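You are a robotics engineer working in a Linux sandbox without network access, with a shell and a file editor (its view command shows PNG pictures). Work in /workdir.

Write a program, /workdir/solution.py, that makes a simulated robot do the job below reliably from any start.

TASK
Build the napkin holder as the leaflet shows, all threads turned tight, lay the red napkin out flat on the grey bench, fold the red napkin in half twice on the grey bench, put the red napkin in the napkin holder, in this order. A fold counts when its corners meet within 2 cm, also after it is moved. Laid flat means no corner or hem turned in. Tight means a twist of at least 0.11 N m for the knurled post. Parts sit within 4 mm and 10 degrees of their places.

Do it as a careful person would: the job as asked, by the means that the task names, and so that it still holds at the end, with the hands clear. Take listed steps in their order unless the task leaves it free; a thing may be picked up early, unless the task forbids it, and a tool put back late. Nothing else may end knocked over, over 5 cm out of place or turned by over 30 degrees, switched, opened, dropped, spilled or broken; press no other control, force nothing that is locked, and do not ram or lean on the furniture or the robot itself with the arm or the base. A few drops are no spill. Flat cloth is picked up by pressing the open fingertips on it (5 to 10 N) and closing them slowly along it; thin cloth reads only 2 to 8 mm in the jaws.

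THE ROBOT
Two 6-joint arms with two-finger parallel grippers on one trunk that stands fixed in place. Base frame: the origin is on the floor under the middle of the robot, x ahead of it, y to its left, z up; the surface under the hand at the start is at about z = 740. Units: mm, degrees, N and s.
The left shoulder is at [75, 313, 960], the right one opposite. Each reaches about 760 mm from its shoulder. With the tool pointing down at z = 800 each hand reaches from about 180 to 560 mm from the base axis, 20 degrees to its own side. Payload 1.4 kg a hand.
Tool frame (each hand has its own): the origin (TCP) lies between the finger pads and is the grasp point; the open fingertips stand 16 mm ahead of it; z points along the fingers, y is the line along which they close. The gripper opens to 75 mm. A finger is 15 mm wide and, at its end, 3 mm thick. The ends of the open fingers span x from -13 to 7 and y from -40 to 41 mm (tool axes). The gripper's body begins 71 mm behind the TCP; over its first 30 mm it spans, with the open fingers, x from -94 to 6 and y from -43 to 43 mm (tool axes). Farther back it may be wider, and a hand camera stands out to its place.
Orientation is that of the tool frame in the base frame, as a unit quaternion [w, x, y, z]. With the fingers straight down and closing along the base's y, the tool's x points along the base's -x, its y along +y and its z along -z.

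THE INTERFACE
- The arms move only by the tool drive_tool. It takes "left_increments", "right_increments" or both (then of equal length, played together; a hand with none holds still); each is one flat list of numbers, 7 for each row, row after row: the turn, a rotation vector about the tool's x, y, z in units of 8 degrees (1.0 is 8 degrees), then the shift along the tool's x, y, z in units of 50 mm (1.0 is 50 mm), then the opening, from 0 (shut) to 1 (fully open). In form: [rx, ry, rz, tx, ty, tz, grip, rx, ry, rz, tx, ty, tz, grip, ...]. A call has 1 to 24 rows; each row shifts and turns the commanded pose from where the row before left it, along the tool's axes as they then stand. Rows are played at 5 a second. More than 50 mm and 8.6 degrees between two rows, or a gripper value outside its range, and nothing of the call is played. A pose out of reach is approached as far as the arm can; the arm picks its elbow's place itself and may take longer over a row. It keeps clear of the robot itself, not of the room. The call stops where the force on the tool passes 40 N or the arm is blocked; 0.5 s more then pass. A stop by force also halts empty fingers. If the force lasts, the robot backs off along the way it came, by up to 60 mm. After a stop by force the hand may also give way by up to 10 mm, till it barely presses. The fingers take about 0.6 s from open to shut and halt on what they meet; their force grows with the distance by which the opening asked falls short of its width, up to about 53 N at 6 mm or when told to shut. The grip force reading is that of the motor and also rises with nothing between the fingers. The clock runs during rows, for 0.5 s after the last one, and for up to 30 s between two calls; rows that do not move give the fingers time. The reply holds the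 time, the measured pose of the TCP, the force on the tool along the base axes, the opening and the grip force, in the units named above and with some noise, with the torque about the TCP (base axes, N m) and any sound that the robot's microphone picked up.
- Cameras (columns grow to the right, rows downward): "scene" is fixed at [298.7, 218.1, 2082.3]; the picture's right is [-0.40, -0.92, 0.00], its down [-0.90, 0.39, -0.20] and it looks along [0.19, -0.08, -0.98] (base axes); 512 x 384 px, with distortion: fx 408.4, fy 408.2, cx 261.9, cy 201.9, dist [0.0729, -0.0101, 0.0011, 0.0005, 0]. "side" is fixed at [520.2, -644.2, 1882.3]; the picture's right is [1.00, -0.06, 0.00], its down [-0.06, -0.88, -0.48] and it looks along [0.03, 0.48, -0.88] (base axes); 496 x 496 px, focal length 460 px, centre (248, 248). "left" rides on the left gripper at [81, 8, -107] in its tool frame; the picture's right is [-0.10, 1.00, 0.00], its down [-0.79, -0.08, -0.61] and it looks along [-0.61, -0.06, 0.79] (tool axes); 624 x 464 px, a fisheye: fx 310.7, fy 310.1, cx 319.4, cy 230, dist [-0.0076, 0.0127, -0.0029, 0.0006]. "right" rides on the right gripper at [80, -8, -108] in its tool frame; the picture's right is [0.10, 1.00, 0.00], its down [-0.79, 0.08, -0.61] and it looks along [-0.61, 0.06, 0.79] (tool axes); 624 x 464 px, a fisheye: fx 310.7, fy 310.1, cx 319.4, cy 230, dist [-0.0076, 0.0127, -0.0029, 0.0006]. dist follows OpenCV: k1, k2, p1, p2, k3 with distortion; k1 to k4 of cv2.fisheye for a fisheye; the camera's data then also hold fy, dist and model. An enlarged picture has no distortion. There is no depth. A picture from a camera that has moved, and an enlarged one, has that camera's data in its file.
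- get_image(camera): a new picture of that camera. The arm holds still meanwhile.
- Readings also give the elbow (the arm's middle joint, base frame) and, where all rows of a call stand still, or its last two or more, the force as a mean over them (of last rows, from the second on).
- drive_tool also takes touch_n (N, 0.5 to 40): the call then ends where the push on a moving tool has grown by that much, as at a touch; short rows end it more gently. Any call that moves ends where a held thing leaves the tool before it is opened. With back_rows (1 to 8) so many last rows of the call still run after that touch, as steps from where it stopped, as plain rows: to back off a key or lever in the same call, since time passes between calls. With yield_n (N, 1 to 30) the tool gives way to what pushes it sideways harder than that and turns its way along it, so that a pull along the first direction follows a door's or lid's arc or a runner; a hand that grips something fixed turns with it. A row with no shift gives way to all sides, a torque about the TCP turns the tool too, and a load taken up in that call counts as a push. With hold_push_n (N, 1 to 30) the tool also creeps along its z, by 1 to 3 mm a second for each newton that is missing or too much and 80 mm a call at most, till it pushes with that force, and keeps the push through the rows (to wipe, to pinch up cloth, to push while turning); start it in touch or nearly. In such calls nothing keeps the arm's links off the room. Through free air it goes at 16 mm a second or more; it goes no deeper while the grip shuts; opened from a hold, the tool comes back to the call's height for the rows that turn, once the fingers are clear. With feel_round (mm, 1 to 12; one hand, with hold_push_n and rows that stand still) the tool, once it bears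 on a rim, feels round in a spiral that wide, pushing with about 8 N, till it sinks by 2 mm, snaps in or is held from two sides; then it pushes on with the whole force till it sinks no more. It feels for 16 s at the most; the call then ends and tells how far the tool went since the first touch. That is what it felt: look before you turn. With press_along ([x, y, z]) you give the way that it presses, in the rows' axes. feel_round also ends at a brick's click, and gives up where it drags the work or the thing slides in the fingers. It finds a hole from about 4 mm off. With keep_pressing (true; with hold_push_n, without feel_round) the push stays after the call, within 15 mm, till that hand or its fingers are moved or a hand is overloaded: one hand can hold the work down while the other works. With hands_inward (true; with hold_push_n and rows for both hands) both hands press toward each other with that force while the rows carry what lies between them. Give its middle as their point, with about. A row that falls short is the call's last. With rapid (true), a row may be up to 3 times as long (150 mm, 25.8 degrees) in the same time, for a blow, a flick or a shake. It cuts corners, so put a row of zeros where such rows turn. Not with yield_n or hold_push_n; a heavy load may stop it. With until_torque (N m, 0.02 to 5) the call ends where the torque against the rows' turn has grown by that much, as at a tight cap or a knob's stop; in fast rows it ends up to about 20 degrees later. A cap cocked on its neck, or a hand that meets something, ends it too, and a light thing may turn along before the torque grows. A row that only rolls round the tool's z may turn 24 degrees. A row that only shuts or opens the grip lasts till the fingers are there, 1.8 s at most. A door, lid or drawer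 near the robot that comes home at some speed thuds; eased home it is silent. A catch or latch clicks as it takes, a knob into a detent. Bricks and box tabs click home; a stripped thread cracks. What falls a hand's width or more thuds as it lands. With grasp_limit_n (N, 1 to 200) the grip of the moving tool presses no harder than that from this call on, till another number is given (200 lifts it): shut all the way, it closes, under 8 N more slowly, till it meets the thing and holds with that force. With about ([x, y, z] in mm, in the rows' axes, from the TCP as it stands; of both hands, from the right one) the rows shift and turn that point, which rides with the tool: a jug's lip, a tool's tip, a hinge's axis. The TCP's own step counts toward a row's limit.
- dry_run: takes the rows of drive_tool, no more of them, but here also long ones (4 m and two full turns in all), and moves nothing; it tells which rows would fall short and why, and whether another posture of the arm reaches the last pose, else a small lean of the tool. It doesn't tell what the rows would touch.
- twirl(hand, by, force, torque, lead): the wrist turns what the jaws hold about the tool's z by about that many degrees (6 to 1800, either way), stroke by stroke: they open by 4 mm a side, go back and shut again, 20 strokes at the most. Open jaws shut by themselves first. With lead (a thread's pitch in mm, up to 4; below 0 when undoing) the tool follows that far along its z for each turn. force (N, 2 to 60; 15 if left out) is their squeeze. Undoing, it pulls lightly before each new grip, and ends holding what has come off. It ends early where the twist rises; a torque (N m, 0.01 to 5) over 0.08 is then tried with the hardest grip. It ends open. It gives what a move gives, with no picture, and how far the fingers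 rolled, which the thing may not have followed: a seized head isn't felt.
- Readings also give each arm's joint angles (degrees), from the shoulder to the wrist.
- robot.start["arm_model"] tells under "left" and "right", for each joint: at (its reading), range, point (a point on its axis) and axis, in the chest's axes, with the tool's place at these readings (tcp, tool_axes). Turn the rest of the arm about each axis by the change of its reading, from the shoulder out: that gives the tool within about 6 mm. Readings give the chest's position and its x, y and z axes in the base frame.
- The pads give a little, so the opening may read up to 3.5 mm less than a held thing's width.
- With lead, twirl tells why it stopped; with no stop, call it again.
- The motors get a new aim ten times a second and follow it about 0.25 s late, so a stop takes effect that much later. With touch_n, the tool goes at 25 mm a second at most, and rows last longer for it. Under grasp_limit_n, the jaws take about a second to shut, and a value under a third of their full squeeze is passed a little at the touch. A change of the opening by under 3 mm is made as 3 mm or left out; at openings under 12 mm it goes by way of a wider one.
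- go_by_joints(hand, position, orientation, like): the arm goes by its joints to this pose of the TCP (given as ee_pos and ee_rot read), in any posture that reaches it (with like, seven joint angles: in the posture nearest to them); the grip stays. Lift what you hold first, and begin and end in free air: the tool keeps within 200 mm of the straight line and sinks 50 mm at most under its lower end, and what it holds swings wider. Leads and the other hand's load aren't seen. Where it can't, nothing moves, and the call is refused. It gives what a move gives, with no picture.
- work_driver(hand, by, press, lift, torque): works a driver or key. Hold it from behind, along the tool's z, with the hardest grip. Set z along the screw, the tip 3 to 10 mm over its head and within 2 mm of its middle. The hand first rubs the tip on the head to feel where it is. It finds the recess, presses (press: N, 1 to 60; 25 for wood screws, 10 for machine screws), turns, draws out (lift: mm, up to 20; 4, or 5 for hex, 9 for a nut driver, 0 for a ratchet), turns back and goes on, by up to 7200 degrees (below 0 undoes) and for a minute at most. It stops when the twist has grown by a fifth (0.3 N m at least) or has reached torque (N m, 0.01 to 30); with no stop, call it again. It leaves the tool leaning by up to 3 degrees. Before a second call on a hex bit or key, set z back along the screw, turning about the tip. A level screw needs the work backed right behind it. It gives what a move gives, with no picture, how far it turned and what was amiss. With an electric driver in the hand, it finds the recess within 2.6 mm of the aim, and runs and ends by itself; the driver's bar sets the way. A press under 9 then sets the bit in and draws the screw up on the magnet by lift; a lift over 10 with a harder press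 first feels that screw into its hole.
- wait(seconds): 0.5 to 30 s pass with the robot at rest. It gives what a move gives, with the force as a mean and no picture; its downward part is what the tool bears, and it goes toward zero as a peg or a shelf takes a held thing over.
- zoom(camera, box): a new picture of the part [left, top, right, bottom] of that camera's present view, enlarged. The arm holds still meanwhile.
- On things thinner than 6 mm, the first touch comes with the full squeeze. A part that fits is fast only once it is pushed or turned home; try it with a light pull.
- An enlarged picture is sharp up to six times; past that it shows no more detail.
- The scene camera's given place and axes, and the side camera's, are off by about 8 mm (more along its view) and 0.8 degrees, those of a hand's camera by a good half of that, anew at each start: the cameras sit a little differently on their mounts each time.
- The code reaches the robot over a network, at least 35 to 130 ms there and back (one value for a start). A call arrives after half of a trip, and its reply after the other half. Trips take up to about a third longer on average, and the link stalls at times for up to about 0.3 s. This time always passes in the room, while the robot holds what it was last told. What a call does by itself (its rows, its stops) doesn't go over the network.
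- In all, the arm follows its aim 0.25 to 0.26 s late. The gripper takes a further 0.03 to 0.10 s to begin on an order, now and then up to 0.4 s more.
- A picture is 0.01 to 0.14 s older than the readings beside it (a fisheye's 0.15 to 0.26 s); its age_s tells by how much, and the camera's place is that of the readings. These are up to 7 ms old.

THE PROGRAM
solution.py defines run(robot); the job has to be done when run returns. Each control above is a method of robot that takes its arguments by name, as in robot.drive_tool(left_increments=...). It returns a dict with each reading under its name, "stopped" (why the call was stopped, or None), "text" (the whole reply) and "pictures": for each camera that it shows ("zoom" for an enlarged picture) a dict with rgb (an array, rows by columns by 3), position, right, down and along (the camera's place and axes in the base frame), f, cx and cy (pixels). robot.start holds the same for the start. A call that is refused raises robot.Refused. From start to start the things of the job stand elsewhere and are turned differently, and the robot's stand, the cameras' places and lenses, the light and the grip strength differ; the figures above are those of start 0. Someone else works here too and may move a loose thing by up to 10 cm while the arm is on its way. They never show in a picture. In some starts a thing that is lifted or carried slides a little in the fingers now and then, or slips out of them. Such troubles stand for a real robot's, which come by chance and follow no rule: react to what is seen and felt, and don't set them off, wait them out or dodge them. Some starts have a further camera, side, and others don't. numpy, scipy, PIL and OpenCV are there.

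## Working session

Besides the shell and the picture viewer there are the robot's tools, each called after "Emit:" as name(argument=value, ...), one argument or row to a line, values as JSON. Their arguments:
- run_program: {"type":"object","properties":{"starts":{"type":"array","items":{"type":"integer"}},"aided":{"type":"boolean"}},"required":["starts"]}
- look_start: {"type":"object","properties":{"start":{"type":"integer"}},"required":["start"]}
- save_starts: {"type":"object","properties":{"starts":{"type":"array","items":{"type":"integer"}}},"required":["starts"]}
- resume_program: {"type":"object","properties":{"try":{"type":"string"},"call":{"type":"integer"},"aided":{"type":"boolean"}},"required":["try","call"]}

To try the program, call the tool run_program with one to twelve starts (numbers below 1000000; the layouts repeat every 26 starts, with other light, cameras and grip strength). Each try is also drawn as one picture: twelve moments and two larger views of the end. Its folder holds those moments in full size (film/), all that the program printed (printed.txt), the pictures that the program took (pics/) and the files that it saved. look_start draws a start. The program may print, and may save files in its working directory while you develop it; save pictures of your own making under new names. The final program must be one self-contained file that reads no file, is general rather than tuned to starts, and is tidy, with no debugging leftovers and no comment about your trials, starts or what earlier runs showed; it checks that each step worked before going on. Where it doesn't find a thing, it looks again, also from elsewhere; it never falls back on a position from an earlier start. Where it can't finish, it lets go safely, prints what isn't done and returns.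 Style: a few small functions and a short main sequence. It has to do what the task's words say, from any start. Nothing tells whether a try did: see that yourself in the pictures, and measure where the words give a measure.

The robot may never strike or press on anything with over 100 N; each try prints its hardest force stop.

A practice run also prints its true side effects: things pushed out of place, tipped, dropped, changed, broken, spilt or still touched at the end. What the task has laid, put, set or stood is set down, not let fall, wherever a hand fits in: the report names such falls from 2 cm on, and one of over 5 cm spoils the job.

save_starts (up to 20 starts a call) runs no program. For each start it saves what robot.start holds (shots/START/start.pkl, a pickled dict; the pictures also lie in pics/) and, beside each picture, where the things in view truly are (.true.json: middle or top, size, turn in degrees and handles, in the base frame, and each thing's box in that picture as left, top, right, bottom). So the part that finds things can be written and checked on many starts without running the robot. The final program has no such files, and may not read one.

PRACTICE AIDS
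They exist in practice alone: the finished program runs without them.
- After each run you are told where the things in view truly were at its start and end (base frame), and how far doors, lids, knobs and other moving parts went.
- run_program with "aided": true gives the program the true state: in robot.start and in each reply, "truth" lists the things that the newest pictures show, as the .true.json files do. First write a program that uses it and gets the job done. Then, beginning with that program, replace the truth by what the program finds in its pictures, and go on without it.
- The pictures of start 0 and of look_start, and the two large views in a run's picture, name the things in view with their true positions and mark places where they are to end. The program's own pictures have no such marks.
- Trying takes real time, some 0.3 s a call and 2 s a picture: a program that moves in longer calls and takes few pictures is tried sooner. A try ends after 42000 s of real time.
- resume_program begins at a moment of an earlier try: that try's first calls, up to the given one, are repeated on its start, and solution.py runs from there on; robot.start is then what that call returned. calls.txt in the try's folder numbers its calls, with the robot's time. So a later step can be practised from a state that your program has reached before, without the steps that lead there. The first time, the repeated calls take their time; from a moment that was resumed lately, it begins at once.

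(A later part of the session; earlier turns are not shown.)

```bash
cd /workdir && cat src/f_assemble.py
```

```text
# ---------------------------------------------------------------- taking parts and passing them on

LOOK_BACK = 70.0
RUN_IN = (0.0, 12.0, 30.0, LOOK_BACK)
MEETING_PLACES = box((340, 410), (-50, 30, 110), (870, 920))
ALL_ATTITUDES = attitudes(range(0, 106, 15))
SCREW_SQUEEZE, TIGHT = 36.0, 0.19  # N, and N m


def backed(tools, by):
    return tools @ shift(z=-by)


def seat_margins(room, part):
    """For each turn of a part and each of its last grips, the margin of reach and room at its seat."""
    hand, kind = room.rig.right, part.kind
    tools = (room.holder @ part.seat @ kind.turns)[:, None] @ kind.grips[:kind.last]
    slack = np.minimum(hand.slack(tools), hand.slack(moved(tools, 45 * Z)))
    gaps = room.clearance(hand, tools, kind.widths[0] + 12, [part], other=False, load=False)
    return np.minimum(slack, 3 * gaps.reshape(slack.shape))


def seating_grips(room, part):
    """The numbers of the grips with which the right hand can seat a part, and how good each is."""
    kind, margins = part.kind, seat_margins(room, part).max(0)
    grips, numbers = kind.grips[:kind.last], np.flatnonzero(margins > min(4, margins.max() - 6))
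    askew = 40 * (1 + grips[:, 2, 2]) + 25 * np.abs(grips[:, 2, 1]) + np.abs(grips[:, 1, 3]) / 5
    return numbers, (np.minimum(margins, 8) - askew)[numbers]


def gaps_beside(kind, grasp, width, numbers):
    """For some grips, the least gap to a hand that holds the part, while the one comes in and the other goes."""
    grips, taken = grasp @ kind.grips[numbers], kind.widths[0]
    moments = [(backed(grips, b), taken + 12, width) for b in RUN_IN] + [(grips, taken, width)]
    moments += [(shift(z=b) @ grips, taken, width + 10) for b in (0, 15, 40)]
    return np.min([ball_gap(place_balls(tools, hand_balls(theirs)), hand_balls(mine)) for tools, theirs, mine in moments], 0)


def plan_meeting(room, giver, part, grasp, width, numbers, merits):
    """The best (score, giver's pose, taker's grip) for passing a part on."""
    taker, kind = room.rig.other(giver), part.kind
    gaps = gaps_beside(kind, grasp, width, numbers)
    wide = gaps > np.clip(gaps.max() - 2, -2, 4)
    numbers, merits = numbers[wide], (merits + np.minimum(gaps, 9) + 0.6 * np.minimum(gaps, 18) - 12)[wide]
    best = (-np.inf, None, None)
    tools = (np.array([pose(p) for p in MEETING_PLACES])[:, None] @ ALL_ATTITUDES).reshape(-1, 4, 4) @ pose(-carry(grasp, kind.middle))
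    own = np.minimum(giver.slack(tools), giver.slack(backed(tools, 50)))
    tools, own = tools[own > 7][::2], own[own > 7][::2]
    theirs = (tools @ grasp)[:, None] @ kind.grips[numbers]
    slack = np.minimum(own[:, None], np.minimum(taker.slack(theirs), taker.slack(backed(theirs, LOOK_BACK))))
    downward = -(theirs @ taker.mount)[..., 2, 2]
    scores = np.where(slack > 4, np.minimum(slack, 14) + merits + 8 * downward + room.whims(slack.shape), -np.inf)
    for i, k in zip(*np.unravel_index(np.argsort(-scores, None)[:400:5], scores.shape)):
        if scores[i, k] <= best[0]:
            break
        mine, look = arm_balls(giver, tools[i], width), backed(theirs[i, k], LOOK_BACK)
        big = mine[mine[:, 3] > 15]
        gap = min(ball_gap(balls[balls[:, 3] > 15], big) for balls in (arm_balls(taker, t, JAW_SPAN) for t in (theirs[i, k], look)))
        gap = min(gap, ball_gap(place_balls(backed(look, 50), hand_balls(JAW_SPAN)), big) - 20)
        gap = min(gap, room.clearance(giver, [tools[i], backed(tools[i], 50)], other=False, load=False).min() - 10,
                  room.clearance(taker, [theirs[i, k], look], JAW_SPAN, [part], other=False).min() - 10)
        middle = carry(tools[i] @ grasp, kind.middle)
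        behind = middle + np.outer(np.arange(30, 330, 25), unit(middle - at(look @ taker.mount)))
        backdrop = min(ball_gap(np.c_[behind, np.zeros(len(behind))], big), *(block.distance(behind).min() for block in TRUNK))
        score = scores[i, k] + min(gap - 12, 0) + 0.3 * min(backdrop - 30, 0)
        if gap > 2 and score > best[0]:
            best = (score, tools[i], numbers[k])
    return best


def pick_margins(room, hand, part):
    """For each of a part's grips, the margin of reach and room where the part lies, and the opening to come with."""
    kind = part.kind
    tools = part.pose @ kind.grips
    slack = np.minimum(hand.slack(tools) - 2, np.minimum(hand.slack(backed(tools, LOOK_BACK)), hand.slack(moved(tools, 50 * Z))))
    margins, openings = np.full(len(tools), -np.inf), kind.widths + 14
    for width, spare in itertools.product(set(kind.widths), (14, 8)):
        some = np.flatnonzero((kind.widths == width) & (slack > 1) & (tools[:, 2, 2] < -0.3))
        moments = [(0, 0), (0, width)] + [(b, width + (spare if b < LOOK_BACK else 30)) for b in RUN_IN]
        gaps = np.min([room.clearance(hand, backed(tools[some], b), opening, [part], other=False) - 0.1 * b for b, opening in moments], 0)
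        margin = np.minimum(np.minimum(0.7 * slack[some], 2 * gaps + 4), 6) - (14 - spare) / 3 - 2 * (kind.depths[some] > 11)
        openings[some] = np.where(margin > margins[some], width + spare, openings[some])
        margins[some] = np.maximum(margin, margins[some])
    return margins, openings


def choose_pick(room, hand, part, wanted):
    """The best (score, grip, opening) for picking a part up, so that it can go on to one of the wanted grips of the right hand."""
    kind, (numbers, merits) = part.kind, wanted
    margins, openings = pick_margins(room, hand, part)
    scores = np.where(margins > -2 - 2 * room.mishaps, margins - 2 * (part.pose @ kind.grips)[:, 2, 2] + room.whims(len(margins)) / 3, -np.inf)
    if norm(at(hand.aim) - part.middle) < 150:
        scores -= np.array([apart(hand.aim, t) for t in backed(part.pose @ kind.grips, LOOK_BACK)]) @ (1 / 40, 1 / 12)
    best, tried = (-np.inf, None, None), 0
    for n in np.argsort(-scores):
        if scores[n] <= best[0] or tried == 12:
            break
        score = scores[n] - 9 * (hand is room.rig.left or n not in numbers)
        if hand is room.rig.left and gaps_beside(kind, inv(kind.grips[n]), kind.widths[n], numbers).max() > 6:
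            tried += 1
            score += np.clip(plan_meeting(room, hand, part, inv(kind.grips[n]), kind.widths[n], numbers, merits)[0] / 4 + 2, 0, 9)
        if score > best[0]:
            best = (score, n, openings[n])
    return best


def run_in(hand, tool, opening):
    """Go the last of the way to a grip along the fingers."""
    hand.go(backed(tool, 28), opening=opening)
    hand.settle(backed(tool, 28), 1.5, 3)
    hand.go(hand.aim @ shift(z=26), 9)
    hand.settle(tool, 0.8, 4)


def close_on(room, hand, part, number, opening):
    tool, width = part.pose @ part.kind.grips[number], part.kind.widths[number]
    run_in(hand, tool, opening)
    if apart(hand.pose, tool)[0] > 7 or not width - 5 < hand.jaws(0) < width + 3:
        hand.jaws(opening)
        hand.go(backed(tool, LOOK_BACK))
        raise Mishap(f"the {hand.name} hand missed a {part.kind.name}")
    grasp, part.on_board = inv(hand.pose) @ part.pose, False
    hand.part, hand.grip, hand.grasp = part, number, shift(y=-carry(grasp, at(part.kind.grips[number]))[1]) @ grasp


def lift_out(room, hand, part):
    """Lift a gripped part, and return the way; one that lies under something is drawn out sideways first."""
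    ways = [[70 * Z]]
    if abs(part.pose[2, 2]) < 0.6:
        ways += [[5 * Z, 5 * Z + far * turn(Z, a)[:3, 0], 70 * Z + far * turn(Z, a)[:3, 0]] for far in (15, 35, 60) for a in range(0, 360, 30)]

    def path(way):
        stops = [hand.aim] + [moved(hand.aim, by) for by in way]
        return [p for a, b in zip(stops, stops[1:]) for p in hand.line(b, 9, a)]

    def merit(way):
        poses = np.array(path(way))
        gaps = room.clearance(hand, moved(poses, 3 * Z), hand.width, other=False)
        return np.minimum(gaps - 2.5, 0).sum() + np.minimum(hand.slack(poses), 0).sum() - 0.1 * len(poses)

    poses = [hand.aim] + path(max(ways, key=merit))
    hand.follow(poses[1:])
    return poses


def swung(rail, view):
    """The pose of a held rail, which may have swung round its bar between the fingers."""
    camera, options = [view.tool, view.hand.mount], []
    legs = [Solid(solid.points, solid.look if solid.points[:, 2].min() < 45 else None) for solid in RAIL.solids]
    for angle in range(-135, 136, 15):
        bar = Unknown(rail.pose @ shift(z=56) @ turn(Y, angle), (1, 3, 2), (2, 6, 1))
        sight = Sight(view, camera, [bar, shift(z=-56)], legs, own_hand(view, camera))
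        fit([sight], [bar], NEAR_SEARCH[1:])
        options.append((4 * sight.matched() - 3 * sight.expected - 12 * (angle != 0), rail.pose @ shift(z=56) @ turn(Y, angle + bar.step[4] * 6 * (angle != 0)) @ shift(z=-56), sight, angle))
    _o = max(options, key=lambda option: option[0]); trace(_o[2], f"swung {_o[3]} {[o[0] for o in options]}")
    return max(options, key=lambda option: option[0])[1]


def check_grasp(room, hand):
    """See how the part sits in the fingers; tells whether that is about as it was taken."""
    part = hand.part
    if hand.width < 1:
        hand.part = None
        raise Mishap(f"a {part.kind.name} slipped out of the {hand.name} hand")
    view, best = hand.picture(), 0.0
    if part.kind is RAIL:
        part.pose = swung(part, view)
        hand.grasp = inv(hand.pose) @ part.pose
    for mm in (2, 7):
        share, found = match(room, part, enlarge(room, view, part, 2 * mm + 3), (mm, 0.5, mm), (3, 2.5 * mm, 3), hand.pose)
        best = max(best, share)
        if share > 0.62:
            part.pose, hand.grasp = found, inv(hand.pose) @ found
            break
    return best > 0.38


def board_lifted(room, hand, gripped_at):
    """Whether the parts board has come up with a part that sticks in its stand."""
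    view = hand.picture()
    (lying, _), (lifted, _) = (sight_board(room, view, guess) for guess in (room.board, hand.pose @ inv(gripped_at) @ room.board))
    return lifted > max(lying + 0.1, 0.45)


def grounded(room, part, view):
    """A part's pose, slid along the line of sight to the height at which it must lie or stand."""
    resting = room.board @ part.stand if part.on_board else bedded(room, part.kind, part.pose)
    ray = part.middle - at(view.pose)
    return moved(part.pose, ray * np.clip(carry(resting, part.kind.middle)[2] - part.middle[2], -3, 3) / min(ray[2], -0.6 * norm(ray)))


def pick_up(room, part):
    """Take a loose part with the hand that can best."""
    wanted = seating_grips(room, part)
    hand = max(room.rig.hands, key=lambda h: choose_pick(room, h, part, wanted)[0])
    park(room, room.rig.other(hand))
    seen = None
    for _ in range(4):
        score, number, opening = choose_pick(room, hand, part, wanted)
        print("   pick", hand.name, score, number, opening)
        if number is None:
            raise Mishap(f"no hand can get at a {part.kind.name}")
        look = backed(part.pose @ part.kind.grips[number], LOOK_BACK)
        if seen is not None and np.all(np.array(apart(look, hand.pose)) < (25, 17)):
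            part.pose, stood = seen, part.on_board
            close_on(room, hand, part, number, opening)
            way = lift_out(room, hand, part)
            if check_grasp(room, hand) and not (stood and board_lifted(room, hand, way[0])):
                return
            hand.follow(way[::-1])
            release(room, hand)
            raise Mishap(f"a {part.kind.name} does not come up as it should")
        travel(room, hand, look, opening + 16)
        view = hand.picture()
        share, board = sight_board(room, view, room.board) if part.on_board else (0, None)
        if share > 0.7:
            part.pose = board @ part.stand
        seen = grounded(room, part, view) if measure(room, part, view, (6, 6, 3), 8) else None
        if seen is None and (part.on_board or not spot(room, part, view, view)):
            raise Mishap(f"a {part.kind.name} is not where it was")
        if not part.on_board and part.pose[2, 2] < 0.9:
            part.pose = bedded(room, part.kind, part.pose)
    raise Mishap(f"a {part.kind.name} does not lie still")


def release(room, hand, spare=10.0):
    hand.part = None
    hand.jaws(hand.width + spare, grasp_limit_n=200)
    hand.go(backed(hand.aim, 45))


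def put_down(room, hand):
    """Lay the held part on a free spot of the bench, toward the left hand's side."""
    part = hand.part
    balls = np.r_[hand_balls(hand.width + 10), place_balls(hand.grasp, part.balls)]
    tools = ATTITUDES.copy()
    tools[:, :2, 3] = -(tools @ hand.grasp @ pose(part.kind.middle))[:, :2, 3]
    tools[:, 2, 3] = BENCH_Z + 3 - (place_balls(tools, balls) @ [0, 0, 1, -1]).min(1)
    heights = (tools @ hand.grasp @ pose(part.kind.middle))[:, 2, 3]
    tools = tools[heights < heights.min() + 6]
    spots = box(range(220, 521, 50), range(-450, 451, 50), (0,))
    spots = spots[within(spots, room.bench, BENCH_SIZE / 2 - 70)]
    for spot in sorted(spots, key=lambda spot: norm(spot - (330, 180, 0))):
        options = moved(tools, spot)
        options = options[np.minimum(hand.slack(options), hand.slack(backed(options, 45))) > 4]
        gaps = room.clearance(hand, moved(options, 12 * Z), hand.width + 10, other=False) if len(options) else np.zeros(1)
        if gaps.max() > 14 and min(block.distance(spot + 765 * Z) for block in room.obstacles([part])[len(room.fixtures()):]) > 20:
            park(room, room.rig.other(hand))
            travel(room, hand, moved(options[gaps.argmax()], 30 * Z))
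            hand.settle(options[gaps.argmax()], 1.5)
            return release(room, hand)
    raise Failed(f"there is no room to put a {part.kind.name} down")


def pass_on(room, part):
    """Give a part from the left hand to the right, in a grip that can seat it."""
    giver, taker = room.rig.hands
    score, tool, number = plan_meeting(room, giver, part, giver.grasp, giver.width, *seating_grips(room, part))
    print("   meeting", score, number)
    if tool is None:
        put_down(room, giver)
        raise Mishap(f"the {part.kind.name} sits badly in the left hand")
    park(room, taker)
    travel(room, giver, tool)
    require(check_grasp(room, giver), f"a {part.kind.name} has shifted in the left hand")
    opening = part.kind.widths[number] + 12
    travel(room, taker, backed(part.pose @ part.kind.grips[number], LOOK_BACK), opening + 20)
    giver.part = None
    try:
        if giver.width < 1 or not measure(room, part, taker.picture(), 6, 1.5):
            raise Mishap(f"the right hand does not see the {part.kind.name}")
        close_on(room, taker, part, number, opening)
        if giver.jaws(giver.width + 10) < giver.opening - 4:
            giver.jaws(0)
            release(room, taker)
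            raise Mishap("the fingers of the two hands are in each other's way")
    except Mishap:
        giver.part = part
        raise
    giver.go(backed(giver.aim, 50))
    park(room, giver)


# ---------------------------------------------------------------- seating the parts

def sight_holder(room, view, hiding=(), reaches=NEAR_SEARCH):
    """The holder's pose as a hand's camera sees it, and that sight."""
    camera, holder = [view.tool, view.hand.mount], Unknown(room.holder, (reaches[0] / 3,) * 2 + (2,), (0.5, 0.5, reaches[0] / 10))
    hiding = own_hand(view, camera) + [([holder, p.seat], p.kind.solids) for p in room.parts if p.fast] + list(hiding)
    sight = Sight(view, camera, [holder], HOLDER, hiding)
    share = fit([sight], [holder], reaches)
    trace(sight, f"holder {share:.2f}")
    if share < 0.55:
        raise Mishap("the holder is not where it was")
    place_holder(room, holder.value)
    return holder, sight


def sight_seat(room, part):
    """Correct the pose of a part that is held over its seat; returns the holder's pose as seen with it."""
    hand, kind = room.rig.right, part.kind
    view, middle = hand.picture(), pose(part.middle, hand.pose)
    near = room.rig.zoom(view, np.r_[carry(part.pose, kind.points), carry(room.holder @ part.seat, box((-20, 20), (-20, 20), (0,)))], 104)
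    place = Unknown(middle, (2, 0.5, 2), (3, 4, 3))
    body = [place, inv(middle) @ part.pose]
    holder, whole = sight_holder(room, view, [(body, kind.solids)])
    sights = [whole, Sight(near, whole.camera, [holder], HOLDER[:2] + (RIMS if kind is RAIL else HOLDER[2:] + STUDS), whole.screens),
              Sight(near, whole.camera, body, kind.solids, own_hand(view, whole.camera))]
    fit(sights, [holder, place], (20, 14, 10, 7, 5, 3, 2))
    trace(sights[1:], f"seat {np.round([s.matched() / max(20, s.expected) for s in sights], 2)}")
    if sights[2].matched() > 0.5 * max(20, sights[2].expected):
        part.pose = resolve(body)
        hand.grasp = inv(hand.pose) @ part.pose
    return holder.value


def over_seat(room, part):
    """Bring the held part close over its seat; returns the seat's pose as the hand sees it."""
    hand, kind = room.rig.right, part.kind
    tools = room.holder @ part.seat @ kind.turns @ inv(hand.grasp)
    slack = np.minimum(hand.slack(tools), hand.slack(moved(tools, 45 * Z)))
    if kind is POST:
        first = strokes(hand, room.holder @ part.seat)[1]
        liking = -np.array([apart(tool, first)[1] for tool in tools]) / 10
    else:
        liking = unit(at(room.holder) - at(room.holder @ part.seat)) @ -tools[:, :3, 0].T
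    turned = part.seat @ kind.turns[np.argmax(np.minimum(slack, 6) + liking)]
    seat = room.holder @ turned
    aloft = np.array([moved(seat @ inv(hand.grasp), height * Z) for height in (64, 55, 46)])
    travel(room, hand, aloft[np.argmax(np.minimum(hand.slack(aloft), 1))])
    require(check_grasp(room, hand), f"a {kind.name} has shifted in the right hand")
    for height in (kind.mouth + 18, kind.mouth + 6):
        hand.go(moved(seat @ inv(hand.grasp), height * Z), 15)
        hand.settle(moved(seat @ inv(hand.grasp), height * Z))
        seat = sight_seat(room, part) @ turned
    return seat


def push_in(room, part, seat, depth):
    """Lower the held part into its seat, trying round about till its foot gets down to `depth`; returns the aim that holds it there."""
    hand, kind = room.rig.right, part.kind
    probes = [(0, 0, 0)] + [(0, y, 0) for y in (3, -3, 6, -6, 9, -9) if kind is PLATE]
    probes += [tuple(radius * turn(Z, a)[:3, 0]) for radius in (1.8, 3.5) for a in range(0, 360, 60)]
    heights = {}
    for _ in range(len(probes)):
        limit = np.clip(max(heights.values(), default=0) - 6, depth, depth + 3)
        probe = min(heights, key=heights.get) if min(heights.values(), default=limit) < limit else probes.pop(0)
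        above = moved(seat @ pose(probe) @ inv(hand.grasp), (kind.mouth + 2.5) * Z)
        hand.go(above)
        hand.settle(above, 0.5)
        down = moved(hand.aim, -(kind.mouth + 1) * Z)
        hand.follow(hand.line(down, 4) + [hand.pushing(down, -3 * Z, at(hand.grasp))] * 2)
        heights[probe] = part.pose[2, 3] - seat[2, 3] + FLEX * max(0, hand.force[2])
        print("   push", kind.name, np.array(probe), untwist(inv(seat) @ part.pose), hand.force, round(heights[probe], 1), truth_of(room, part))
        if heights[probe] < limit or "snap" in room.rig.heard:
            return moved(down, (at(seat @ pose(probe)) - at(part.pose)) * [0.7, 0.7, 0])
        hand.go(moved(down, (kind.mouth + 3) * Z))
        if hand.width < 1:
            break
    hand.go(moved(above, 40 * Z))
    raise Mishap(f"a {kind.name} does not go into its seat")


def strokes(hand, seat):
    """The longest run of poses in which the hand can roll round the head of a post on its seat."""
    rolls = np.array([seat @ shift(z=54) @ DOWN @ turn(Z, a) for a in np.arange(0, 720, 7.5)])
    good = (hand.slack(rolls) > 2) & (np.abs(hand.joints(rolls)[:, 5]) < 100)
    runs = [list(run) for ok, run in itertools.groupby(range(len(rolls)), good.__getitem__) if ok]
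    return rolls[max(runs, key=len, default=[])[:24]]


def screw_on(room, part, seat):
    """Turn a post down its stud till the jaws slip round its head; their squeeze limits the torque."""
    hand, head = room.rig.right, part.kind.widths[0]
    down = push_in(room, part, seat, 7.5)
    stroke = strokes(hand, seat)
    hand.go(down)
    hand.part, turned, tight = None, 0, False
    while not tight and turned < 2400:
        now = np.argmin([apart(hand.aim, t)[1] for t in stroke])
        if turned == 0 and now < len(stroke) - 4 and apart(hand.aim, stroke[now])[1] < 10:
            hand.follow(stroke[now:])
            turned, now = 7.5 * (len(stroke) - now), len(stroke) - 1
        hand.jaws(head + 11)
        hand.follow([*stroke[now::-3], stroke[0]], rapid=True) if apart(hand.aim, stroke[now])[1] < 10 else travel(room, hand, stroke[0])
        hand.settle(stroke[0], 1.0, 3)
        if hand.jaws(0, grasp_limit_n=SCREW_SQUEEZE if turned < 1200 else 200) < head - 5:
            raise Mishap("a post came off its stud")
        hand.follow([stroke[1], stroke[2], stroke[2]])
        lag = hand.joints(hand.aim)[5] - hand.joints(hand.pose)[5]
        tight = (room.rig.reply["right_moment"][2] + JOINT_STIFFNESS[5] * (lag - 0.5)) / 2 > TIGHT
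        print("   stroke", turned, round(lag, 2), room.rig.reply["right_moment"][2], untwist(inv(stroke[2]) @ hand.pose)[:3])
        hand.follow([stroke[3]] * 2) if tight else hand.follow(stroke[3:], until_torque=0.2)
        turned += apart(stroke[0], hand.pose)[1]
    release(room, hand)
    if not tight:
        raise Failed("a post does not get tight")
    return True


def click_in(room, part, seat):
    """Press a rail down, rocking it a little, till it snaps in."""
    hand = room.rig.right
    down = push_in(room, part, seat, 6.0)
    for force in range(8, 61, 6):
        if "snap" in room.rig.heard or hand.force[2] > 32 or (seat - part.pose)[2, 3] - FLEX * hand.force[2] > 9:
            break
        rocking = [moved(down, 2.5 * turn(Z, a)[:3, 0]) for a in (0, 90, 180, 270)] + [down] * 2
        hand.follow([hand.pushing(p, -force * Z, at(hand.grasp)) for p in rocking])
        print("   press", force, untwist(inv(seat) @ part.pose), hand.force, room.rig.heard)
    if "snap" not in room.rig.heard:
        hand.follow(hand.line(down, 20) + hand.line(moved(down, 50 * Z), 10, down))
        raise Mishap("a rail does not snap in")
    hand.go(moved(down, -2 * Z), 20)
    release(room, hand)
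    return True


def slot_in(room, part, seat):
    """Stand the name plate in its slot; tells whether it is seen to sit right."""
    hand = room.rig.right
    hand.go(push_in(room, part, seat, 6.0))
    release(room, hand)
    part.pose = seat
    view = look_at(room, hand, part.middle, 190, along=room.holder[:3, :3] @ (0, -1, -1.2), lowest=830)
    seat = sight_holder(room, view, [([part.pose], part.kind.solids)])[0].value @ part.seat
    part.pose = seat
    require(measure(room, part, view, (1, 4, 4), (4, 2, 1), seat), "the name plate is not in its slot")
    off = inv(seat) @ part.pose
    print("   seated", carry(off, part.kind.middle) - part.kind.middle, np.degrees(np.arcsin(off[2, 1])), truth_of(room, part))
    return norm(carry(off, part.kind.middle) - part.kind.middle) < 4.5 and abs(off[2, 1]) < np.sin(np.radians(5))


# ---------------------------------------------------------------- building the holder

def workable(room, holder, spare):
    """Whether the right hand reaches all the empty seats of the holder at this pose, with some mm to spare."""
    hand = room.rig.right
    holder = moved(holder, spare * unit((at(holder) - shoulder(hand.side)) * [1, 1, 0]))
    for part in room.parts:
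        if part.kind is POST and not part.fast:
            if len(strokes(hand, holder @ part.seat)) < 8:
                return False
        elif not part.fast:
            tools = ((holder @ part.seat @ part.kind.turns)[:, None] @ part.kind.grips[:part.kind.last]).reshape(-1, 4, 4)
            good = (np.minimum(hand.slack(tools), hand.slack(moved(tools, 45 * Z))) > 3) & (tools[:, 2, 2] < -0.7)
            if not np.any(good & (trunk_gap(hand, tools, hand_balls(16)) > 5)):
                return False
    return True


def dragged(holder, point, by):
    """Where the holder ends when one point of it is dragged."""
    lever = point - at(holder)
    swing = np.degrees(np.cross(lever, by)[2] / (lever[:2] @ lever[:2] + 170 ** 2))
    return pose(point + by) @ turn(Z, swing) @ pose(-point) @ holder


def plan_drag(room):
    """The socket grip, in the holder's frame, and the shortest drag that bring the holder within reach."""
    hand = room.rig.right
    sockets = box((-SOCKET_X, SOCKET_X), (-SOCKET_Y, SOCKET_Y), (HOLDER_TOP + 4,))
    for far, way, socket in itertools.product(range(20, 181, 15), (180, 160, 200, 140, 220, 120, 240, 100, 260, 80, 280, 0), sockets):
        by = far * turn(Z, way)[:3, 0]
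        holder = dragged(room.holder, carry(room.holder, socket), by)
        rim = carry(holder, box(*[np.linspace(-HOLDER_HALF, HOLDER_HALF, 5)] * 2, (8,)))
        if within(rim, room.bench, BENCH_SIZE / 2 + 25).all() and all(block.distance(rim).min() > -10 for block in room.heap) and workable(room, holder, 22):
            tools = pose(carry(room.holder, socket)) @ attitudes((0, 15)) @ shift(z=-16)
            slack = np.min([hand.slack(t) for t in (tools, backed(tools, LOOK_BACK), moved(tools, by), moved(backed(tools, 45), by))], 0)
            tools = tools[slack > 4]
            tools = tools[room.clearance(hand, tools, 32, other=False) > 1] if len(tools) else tools
            if len(tools):
                inward = unit(at(room.holder) - carry(room.holder, socket))
                return inv(room.holder) @ tools[np.argmax(-tools[:, :3, 0] @ inward - 10 * tools[:, 2, 2])], by
    raise Failed("the holder cannot be brought within reach")


def drag_holder(room):
    """Pull the holder nearer by one of its sockets."""
    hand = room.rig.right
    grip, by = plan_drag(room)
    print("   drag", at(grip), by)
    travel(room, hand, backed(room.holder @ grip, LOOK_BACK), 50)
    tool = sight_holder(room, hand.picture())[0].value @ grip
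    run_in(hand, tool, 32)
    if 11 < hand.jaws(0) < 20:
        for goal in hand.line(moved(hand.pose, by), 20, hand.pose) + [moved(hand.pose, by)]:
            hand.go(hand.corrected(goal, 0.9, 70), 12)
        place_holder(room, dragged(room.holder, carry(tool, (0, 0, 16)), (at(hand.pose) - at(tool)) * [1, 1, 0]))
        hand.go(hand.pose)
    release(room, hand, 16)
    hand.go(backed(hand.aim, 30), opening=50)
    sight_holder(room, hand.picture(), reaches=WIDE_SEARCH)


def fit_step(room, part):
    """Take the next step with a part, from whichever hand has it."""
    left, right = room.rig.hands
    if not workable(room, room.holder, -4 if right.part or left.part else 4):
        if right.part:
            put_down(room, right)
            search(room, part)
        drag_holder(room)
    elif left.part:
        pass_on(room, part)
    elif not right.part:
        pick_up(room, part)
    elif right.grip >= part.kind.last or apart(inv(right.grasp), part.kind.grips[right.grip])[1] > 20:
        put_down(room, right)
        search(room, part)
    else:
        room.rig.heard = ""
        part.fast = {POST: screw_on, RAIL: click_in, PLATE: slot_in}[part.kind](room, part, over_seat(room, part))
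        place_holder(room, room.holder)
    return part.fast


def find_again(room, part):
    """Look anew at the bench and at the part; a held one that gives trouble is laid down, to be taken afresh."""
    relocate(room)
    for hand in room.rig.hands:
        if hand.part and check_grasp(room, hand) and room.mishaps % 3:
            return
        if hand.part:
            put_down(room, hand)
    search(room, part)


def persist(room, what, step, recover, most=10):
    """Take steps till one tells that the thing is done; after a mishap, recover first."""
    room.mishaps, amiss = 0, False
    for _ in range(3 * most):
        try:
            if amiss:
                recover()
            amiss = False
            if step():
                return
        except Mishap as mishap:
            print(f"Trying again: {mishap}.")
            room.mishaps, amiss = room.mishaps + 1, True
        if room.mishaps > most:
            break
        checkpoint(room, what)
    raise Failed(f"I could not {what}")


def build_holder(room):
    """Fit the parts in the leaflet's order."""
    list_parts(room)
    for part in room.parts[:2]:
        persist(room, "find both posts", lambda: search(room, part) or True, lambda: relocate(room), 3)
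    for part in room.parts:
        persist(room, f"fit a {part.kind.name}", lambda: fit_step(room, part), lambda: find_again(room, part))
```

```bash
cd /workdir && cat src/a_geometry.py src/a_zshapes.py src/b_robot.py
```

```text
"""Build the napkin holder, spread the red napkin, fold it twice and lay it in the holder."""
import contextlib
import functools
import itertools

import cv2
import numpy as np
from scipy import ndimage
from scipy.optimize import least_squares
from scipy.spatial.transform import Rotation

# ---------------------------------------------------------------- geometry
# Poses are 4 x 4 matrices in the base frame; lengths are in mm, angles in degrees.

BENCH_Z = 740.0
X, Y, Z = np.eye(3)
DOWN = np.diag([-1.0, 1.0, -1.0, 1.0])


class Failed(Exception):
    """A step did not work."""


class Mishap(Failed):
    """A step went amiss, and may be tried again."""


def require(good, otherwise):
    if not good:
        raise Mishap(otherwise)


def unit(v):
    v = np.asarray(v, float)
    return v / np.maximum(np.linalg.norm(v, axis=-1, keepdims=True), 1e-9)


def norm(v):
    return np.linalg.norm(v, axis=-1)


def wrap(degrees):
    return (degrees + 180.0) % 360.0 - 180.0


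def heading(v):
    return float(np.degrees(np.arctan2(v[1], v[0])))


def pose(position=(0, 0, 0), rotation=None):
    out = np.eye(4)
    out[:3, 3] = position
    if rotation is not None:
        out[:3, :3] = rotation[:3, :3]
    return out


def shift(x=0.0, y=0.0, z=0.0):
    return pose((x, y, z))


def turn(axis, degrees):
    return pose(rotation=cv2.Rodrigues(np.radians(degrees) * unit(axis))[0])


def twist(v):
    """The pose for a shift (first three) and a rotation vector (last three)."""
    return pose(v[:3], cv2.Rodrigues(np.radians(np.asarray(v[3:6], float)))[0])


def untwist(t):
    return np.r_[t[:3, 3], Rotation.from_matrix(t[:3, :3]).as_rotvec(degrees=True)]


def inv(t):
    return np.linalg.inv(t)


def carry(t, points):
    return np.asarray(points, float) @ t[:3, :3].T + t[:3, 3]


def at(t):
    return t[:3, 3].copy()


def moved(t, by):
    return pose(by + np.zeros(3)) @ t


def blend(a, b, share):
    step = untwist(inv(a) @ b)
    return a @ twist(step * share)


def apart(a, b):
    """Distance and angle between two poses."""
    step = untwist(inv(a) @ b)
    return norm(step[:3]), norm(step[3:])


def flat_pose(x, y, yaw, z=BENCH_Z):
    return shift(x, y, z) @ turn(Z, yaw)


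def frame(position, z_axis, y_hint):
    z_axis = unit(z_axis)
    x_axis = unit(np.cross(y_hint, z_axis))
    return pose(position, np.c_[x_axis, np.cross(z_axis, x_axis), z_axis])


# ---------------------------------------------------------------- arm kinematics
# Joint angles are those of the right arm; the left arm is its mirror image.

JOINT_LOW = np.array([-148.0, -88, 2, -88, 2, -118])
JOINT_HIGH = np.array([173.0, 118, 175, 88, 178, 118])
UPPER_ARM, FOREARM, FOREARM_CRANK = 264.0, 252.24, 13.76
WRIST_DROP, WRIST_IN_TOOL = 74.0, np.array([-44.0, 0.0, -166.3])


def shoulder(side):
    return np.array([60.0, 300.0 * side, 960.0])


def swivel(axis, degrees):
    """Poses turned about one axis by one or many angles."""
    cross, angles = np.pad(np.cross(np.eye(3), axis), (0, 1)), np.radians(degrees)[..., None, None]
    return np.eye(4) + np.sin(angles) * cross + (1 - np.cos(angles)) * (cross @ cross)


def arm_frames(side, q):
    """Poses of the shoulder, elbow, wrist and tool; side is 1 for left and -1 for right."""
    q = np.moveaxis(q, -1, 0)
    upper = pose(shoulder(side)) @ swivel(Z, -side * q[0]) @ shift(20) @ swivel(Y, q[1])
    fore = upper @ shift(z=UPPER_ARM) @ swivel(Y, q[2] - 90)
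    wrist = fore @ shift(245, 0, 60) @ swivel(Y, q[3] - 90)
    hand = wrist @ shift(z=-WRIST_DROP) @ swivel(X, side * (q[4] - 90)) @ swivel(Z, side * q[5])
    return upper, fore, wrist, hand @ DOWN @ pose(-WRIST_IN_TOOL)


def forward(side, q):
    return arm_frames(side, q)[-1]


def inverse(side, tools):
    """Joint angles for one or many tool poses; the elbow bends backward where out of reach."""
    rot = tools[..., :3, :3]
    w = tools[..., :3, 3] + rot @ WRIST_IN_TOOL - shoulder(side)
    swing = np.arctan2(w[..., 1], w[..., 0])
    c, s = np.cos(swing)[..., None], np.sin(swing)[..., None]
    rot = rot @ DOWN[:3, :3]
    row0, row1 = c * rot[..., 0, :] + s * rot[..., 1, :], c * rot[..., 1, :] - s * rot[..., 0, :]
    pitch = np.arctan2(row0[..., 2], rot[..., 2, 2])
    lean = np.arcsin(np.clip(-row1[..., 2], -1, 1))
    roll = np.arctan2(row1[..., 0], row1[..., 1])
    r = np.hypot(w[..., 0], w[..., 1]) - 20 + WRIST_DROP * np.sin(pitch)
    z = w[..., 2] + WRIST_DROP * np.cos(pitch)
    d2 = r * r + z * z
    cosine = (d2 - UPPER_ARM ** 2 - FOREARM ** 2) / (2 * UPPER_ARM * FOREARM)
    elbow = np.sign(1 - cosine) * np.arccos(np.clip(1 - np.abs(1 - cosine), -1, 1))
    lift = np.arctan2(r, z) - np.arctan2(FOREARM * np.sin(elbow), UPPER_ARM + FOREARM * np.cos(elbow))
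    q = np.degrees(np.stack([-side * swing, lift, elbow, pitch - lift - elbow, side * lean, side * roll], -1))
    return q + [0, 0, FOREARM_CRANK, 180 - FOREARM_CRANK, 90, 0]


def joint_slack(q):
    """Degrees left to the nearest joint stop, with 3 mm of spare reach counted as one; negative where out of reach."""
    room = np.minimum(q - JOINT_LOW, JOINT_HIGH - q)
    bend = np.radians(q[..., 2] - FOREARM_CRANK)
    room[..., 2] = np.minimum(JOINT_HIGH[2] - q[..., 2], np.sign(bend) * (UPPER_ARM + FOREARM) * (1 - np.cos(bend / 2)) / 3)
    return room.min(-1)


# ---------------------------------------------------------------- pictures

class View:
    """A picture with its camera; the camera's axes are right, down and along."""

    def __init__(self, data):
        self.rgb = np.ascontiguousarray(data["rgb"])
        axes = np.c_[data["right"], data["down"], data["along"]]
        self.pose = pose(data["position"], Rotation.from_matrix(axes).as_matrix())
        self.focal = np.array([data["f"], data.get("fy", data["f"])])
        self.centre = np.array([data["cx"], data["cy"]]) - 0.5
        self.dist = np.asarray(data.get("dist", np.zeros(5)), float)
        self.fisheye = data.get("model") == "fisheye"
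        self.size = np.array(self.rgb.shape[1::-1])
        self.tones = {}
        self.hand = self.tool = self.width = None

    def project(self, points):
        return self.pixels(carry(inv(self.pose), points))

    def pixels(self, p):
        """Pixels of points given in the camera's own frame."""
        k = self.dist
        if self.fisheye:
            r = np.maximum(norm(p[..., :2]), 1e-9)
            a = np.arctan2(r, p[..., 2])
            flat = p[..., :2] * (a * np.polyval([k[3], k[2], k[1], k[0], 1], a * a) / r)[..., None]
        else:
            flat = np.clip(p[..., :2] / np.maximum(p[..., 2:], 1e-3), -2, 2)
            x, y = flat[..., 0], flat[..., 1]
            r2 = x * x + y * y
            skew = np.stack([2 * k[2] * x * y + k[3] * (r2 + 2 * x * x), k[2] * (r2 + 2 * y * y) + 2 * k[3] * x * y], -1)
            flat = flat * np.polyval([k[4], k[1], k[0], 1], r2)[..., None] + skew
        return flat * self.focal + self.centre

    def rays(self, pixels):
        pixels = np.asarray(pixels, float)
        flat = (pixels - self.centre) / self.focal
        k = self.dist
        if self.fisheye:
            r = np.maximum(norm(flat), 1e-9)
            a = r
            for _ in range(5):
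                a = r / np.polyval([k[3], k[2], k[1], k[0], 1], a * a)
            local = np.concatenate([flat * (np.sin(a) / r)[..., None], np.cos(a)[..., None]], -1)
        else:
            flat = cv2.undistortPoints(flat.reshape(-1, 1, 2), np.eye(3), k).reshape(flat.shape)
            local = unit(np.concatenate([flat, np.ones_like(flat[..., :1])], -1))
        return local @ self.pose[:3, :3].T

    def on_level(self, pixels, z):
        rays = self.rays(pixels)
        return at(self.pose) + rays * ((z - self.pose[2, 3]) / rays[..., 2:])

    def inside(self, pixels, margin=2):
        return np.all((pixels >= margin) & (pixels <= self.size - 1 - margin), -1)


def sample(image, pixels):
    """Picture values at fractional pixels, given as rows by columns by 2."""
    return cv2.remap(image, np.asarray(pixels, np.float32), None, cv2.INTER_LINEAR)


# ---------------------------------------------------------------- shapes

FINGER_TIP = np.array([[6.0, 0.3, 16], [-5.7, 0.3, 16], [6.0, 2.8, 16], [-5.7, 2.8, 16], [6.55, 0.3, 12.1], [6.55, 3.2, 12.1],
                       [6.56, 0.3, -11.3], [6.56, 7.4, -11.3], [-26.8, 0.3, -11.3]])
FINGER_ROOT = np.r_[FINGER_TIP[-3:], [[6.7, 5.1, -53], [6.7, 24.8, -53], [-52.4, 5.1, -44.1]]]


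def gripper(width, look=None):
    """The hand as its own camera sees it."""
    fingers = [Solid((part + [0, width / 2, 0]) * [1, s, 1], look) for s in (1, -1) for part in (FINGER_TIP, FINGER_ROOT)]
    return fingers + [Solid(box((-60, 10), (-width / 2 - 32, width / 2 + 32), (-100, -52)))]


BENCH_SIZE = np.array([790.0, 1190.0])
HOLDER_HALF, HOLDER_TOP = 142.0, 12.0
BOARD_HALF, BOARD_TOP = np.array([75.0, 150.0]), 9.0
SOCKET_X, SOCKET_Y, SOCKET_TOP = 131.0, 81.0, 25.0
STUD_X, STUD_Y, STUD_TOP = 60.0, 131.0, 22.0
SLOT_Y, SLOT_TOP = -130.5, 25.0

HOLDER = ([Solid(box((-HOLDER_HALF, HOLDER_HALF), (-HOLDER_HALF, HOLDER_HALF), (4, HOLDER_TOP)), "wood", hides=False),
           Solid(box((-39, 39), (SLOT_Y - 6, SLOT_Y + 6), (HOLDER_TOP, SLOT_TOP)), "dark")]
          + [Solid(rod((x, y, HOLDER_TOP), (x, y, SOCKET_TOP), 8, 8))
             for x in (-SOCKET_X, SOCKET_X) for y in (-SOCKET_Y, SOCKET_Y)])
STUDS = [Solid(np.r_[rod((x, STUD_Y, HOLDER_TOP), (x, STUD_Y, STUD_TOP - 1), 3), rod((x, STUD_Y, STUD_TOP - 1), (x, STUD_Y, STUD_TOP), 2)], "metal")
         for x in (-STUD_X, STUD_X)]
RIMS = [Solid(rod((x, y, SOCKET_TOP - 0.3), (x, y, SOCKET_TOP), 6.8), "metal") for x in (-SOCKET_X, SOCKET_X) for y in (-SOCKET_Y, SOCKET_Y)]
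BOARD = [Solid(box((-BOARD_HALF[0], BOARD_HALF[0]), (-BOARD_HALF[1], BOARD_HALF[1]), (0, BOARD_TOP)), "wood", hides=False)]
BOARD += [Solid(rod((x, y, BOARD_TOP), (x, y, 31), 9, 8)) for x in (-35, 35) for y in (-22, 140)]
BOARD += [Solid(box((-24, 24), (-135, -121), (BOARD_TOP, 22)))]


class Block:
    """An obstacle: a box about a pose, grown by a radius."""

    def __init__(self, centre, half, radius=0.0):
        self.back, self.half, self.radius = inv(centre), np.asarray(half, float), radius
        self.centre, self.reach = at(centre), norm(self.half) + radius

    def distance(self, points):
        over = np.abs(carry(self.back, points)) - self.half
        return norm(np.maximum(over, 0)) + np.minimum(over.max(-1), 0) - self.radius


def capsule(a, b, radius):
    a, b = np.asarray(a, float), np.asarray(b, float)
    return Block(frame((a + b) / 2, b - a, np.eye(3)[np.abs(b - a).argmin()]), (0, 0, norm(b - a) / 2), radius)


@functools.lru_cache(64)
def hand_balls(width):
    """Balls (centre, radius) that cover the hand and wrist, in the tool's frame."""
    balls = []
    for z, low, thick in ((14, -7, 3), (7, -12, 4.5), (0, -17, 5.5), (-10, -25, 7.5), (-20, -33, 11.5),
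                          (-32, -42, 16), (-46, -56, 22), (-60, -92, 25)):
        radius = thick / 2
        for x in np.linspace(low + radius, 7 - radius, int((7 - low) / max(thick, 7)) + 2):
            balls += [(x, s * (width / 2 + radius), z, radius) for s in (1, -1)]
    balls += [(x, y, -84, 17) for x in (-76, -44, -12) for y in (-30, 0, 30)]
    balls += [(-44, 0, z, 34) for z in (-115, -145)] + [(-44, 0, -180, 46), (-44, 0, -225, 50)]
    balls += [(x, 0, -120, 10) for x in (10, 30, 50, 70)] + [(90, 0, -118, 28)]
    return np.array(balls)


# ---------------------------------------------------------------- moving the arms

JAW_SPAN = 75.0
JOINT_STIFFNESS = np.array([1.2, 1.2, 1.2, 0.3, 0.2, 0.2])  # N m per degree
FLEX = 0.35  # mm per N by which the arm bends beyond its motors


class Hand:
    """One arm. Poses are true ones: the motors' readings corrected by `offsets` and `base`."""

    def __init__(self, rig, name, side):
        self.rig, self.name, self.side = rig, name, side
        self.offsets, self.base = np.zeros(6), np.zeros(3)
        self.update(rig.robot.start)
        self.command = self.read.copy()
        self.opening = self.width
        self.mount = inv(self.read) @ View(rig.robot.start["pictures"][name]).pose
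        self.part = self.grip = self.grasp = None

    def update(self, reply):
        w, x, y, z = reply[self.name + "_ee_rot"]
        self.read = pose(reply[self.name + "_ee_pos"], Rotation.from_quat([x, y, z, w]).as_matrix())
        self.width = reply[self.name + "_grip_width"]
        self.force = np.array(reply.get(self.name + "_mean force", reply[self.name + "_wrist_force"]))

    def true(self, read):
        q = inverse(self.side, read)
        return moved(forward(self.side, q + self.offsets) @ inv(forward(self.side, q)) @ read, self.base)

    def motors(self, tool):
        """What the motors read at one or many true poses."""
        q = self.joints(tool)
        return forward(self.side, q) @ inv(forward(self.side, q + self.offsets)) @ moved(tool, -self.base)

    def joints(self, tools):
        """Motor angles for one or many true poses."""
        tools = np.array(tools)
        tools[..., :3, 3] -= self.base
        return inverse(self.side, tools) - self.offsets

    def slack(self, tools):
        return joint_slack(self.joints(tools))

    @property
    def pose(self):
        return self.true(self.read)

    @property
    def aim(self):
        return self.true(self.command)

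    def line(self, goal, step=45.0, start=None):
        """Poses along the straight way to the goal."""
        start = self.aim if start is None else start
        length, angle = apart(start, goal)
        count = int(max(1, np.ceil(length / step), np.ceil(angle / 7.5)))
        return [blend(start, goal, (i + 1) / count) for i in range(count)]

    def arc(self, goal, start=None):
        """Poses along the way on which all joints turn evenly."""
        start = self.aim if start is None else start
        q0, q1 = self.joints(start), self.joints(goal)
        count = max(2, int(np.abs(q1 - q0).max() / 7))
        while True:
            path = [moved(forward(self.side, q + self.offsets), self.base) for q in np.linspace(q0, q1, count + 1)]
            steps = np.array([apart(a, b) for a, b in zip(path, path[1:])]).max(0) / [45, 7.5]
            if steps.max() <= 1:
                return path[1:]
            count = max(count + 1, int(count * steps.max()))

    def rows(self, path):
        """Turn (pose, opening) pairs into increments, and advance the commanded pose."""
        out = []
        for goal, opening in path:
            if self.slack(goal) < -8:
                raise Mishap(f"the {self.name} hand cannot reach {at(goal).round()}")
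            command = self.motors(goal)
            step = untwist(inv(self.command) @ command)
            out += [*(step[3:] / 8), *(step[:3] / 50), np.clip(opening / JAW_SPAN, 0, 1)]
            self.command, self.opening = command, opening
        return [float(v) for v in out]

    def follow(self, poses, opening=None, **options):
        opening = self.opening if opening is None else opening
        return self.rig.drive({self: [(p, opening) for p in poses]}, **options)

    def go(self, goal, step=45.0, opening=None, **options):
        return self.follow(self.line(goal, step), opening, **options)

    def nudge(self, by, step=45.0, **options):
        return self.go(moved(self.aim, by), step, **options)

    def jaws(self, opening, **options):
        """Set the opening and give the fingers time."""
        self.follow([self.aim] * 2, opening, **options)
        return self.width

    def settle(self, goal, within=1.0, tries=5):
        return self.rig.settle({self: goal}, within, tries)

    def corrected(self, goal, gain=0.8, most=18.0):
        """The aim that should bring the soft joints from where they rest to the goal."""
        q = self.joints(self.aim) + gain * (self.joints(goal) - self.joints(self.pose))
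        aim = moved(forward(self.side, q + self.offsets), self.base) if joint_slack(q) > 0 else goal
        return aim if apart(aim, goal)[0] < most else goal

    def pushing(self, tool, force, point=(0, 0, 0)):
        """The aim that makes the soft joints bear on something at this pose with a force at a point of the tool."""
        q = self.joints(tool) + self.offsets
        ways = [carry(forward(self.side, q + 0.01 * e) - forward(self.side, q), point) for e in np.eye(6)]
        torques = np.array(ways) @ force / np.radians(0.01) / 1000
        return moved(forward(self.side, q + torques / JOINT_STIFFNESS), self.base)

    def picture(self):
        return self.mounted(self.rig.picture(self.name))

    def mounted(self, view):
        view.hand, view.tool, view.width = self, self.pose, self.width
        view.pose = view.tool @ self.mount
        return view


class Rig:
    """The robot with both hands and its cameras."""

    def __init__(self, robot):
        self.robot = robot
        self.left, self.right = Hand(self, "left", 1), Hand(self, "right", -1)
        self.hands = (self.left, self.right)
        self.scene_pose = View(robot.start["pictures"]["scene"]).pose
        self.heard = ""

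    def other(self, hand):
        return self.left if hand is self.right else self.right

    def update(self, reply):
        for hand in self.hands:
            hand.update(reply)
            if hand.part is not None:
                hand.part.pose = hand.pose @ hand.grasp
        self.reply = reply
        self.heard += reply.get("heard") or ""
        return reply

    def drive(self, paths, **options):
        """Play (pose, opening) pairs for one or both hands; returns why they were cut short, if they were."""
        count = max(len(path) for path in paths.values())
        paths = {hand: [(hand.aim, None)] + path + path[-1:] * (count - len(path)) for hand, path in paths.items()}
        longest = np.array([47.0, 8.1]) * (3 if options.get("rapid") else 1)
        cuts = np.max([[np.ceil(apart(a, b) / longest + 1e-6).max() for (a, _), (b, _) in zip(path, path[1:])] for path in paths.values()], 0)
        paths = {hand: [(blend(a, b, (i + 1) / n), opening) for (a, _), (b, opening), n in zip(path, path[1:], cuts) for i in range(int(n))]
                 for hand, path in paths.items()}
        for first in range(0, int(cuts.sum()), 24):
            rows = {hand.name + "_increments": hand.rows(path[first:first + 24]) for hand, path in paths.items()}
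            reply = self.update(self.robot.drive_tool(**rows, **options))
            short = [hand for hand in paths if hand.name + " hand out of reach" in reply["text"]]
            for hand in paths if reply["stopped"] else short:
                hand.command = hand.read.copy()
            if reply["stopped"] or short:
                return reply["stopped"] or "out of reach"
        return None

    def settle(self, goals, within=1.0, tries=5):
        """Correct the aims till the hands rest at their goals."""
        for _ in range(tries):
            off = {hand: goal for hand, goal in goals.items()
                   if np.any(np.array(apart(hand.pose, goal)) > [within, 0.5 * within])}
            if not off:
                break
            self.drive({hand: [(p, hand.opening) for p in hand.line(hand.corrected(goal))] for hand, goal in off.items()})

    def picture(self, camera):
        return View(self.robot.get_image(camera=camera)["pictures"][camera])

    def overview(self):
        view = self.picture("scene")
        view.pose = self.scene_pose
        return view

    def zoom(self, view, points, least=80):
        """An enlarged picture of the part of a view that holds the points."""
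        pixels = np.clip(view.project(points), 0, view.size)
        half = np.maximum(np.ptp(pixels, axis=0) / 2 + 6, least / 2 * view.size / view.size.max())
        half = np.minimum(half, view.size / 2)
        middle = np.clip((pixels.min(0) + pixels.max(0)) / 2, half, view.size - half)
        corners = [int(round(v)) for v in np.r_[middle - half, middle + half]]
        camera = view.hand.name if view.hand else "scene"
        near = View(self.robot.zoom(camera=camera, box=corners)["pictures"]["zoom"])
        near.pose, near.hand, near.tool, near.width = view.pose, view.hand, view.tool, view.width
        return near
```

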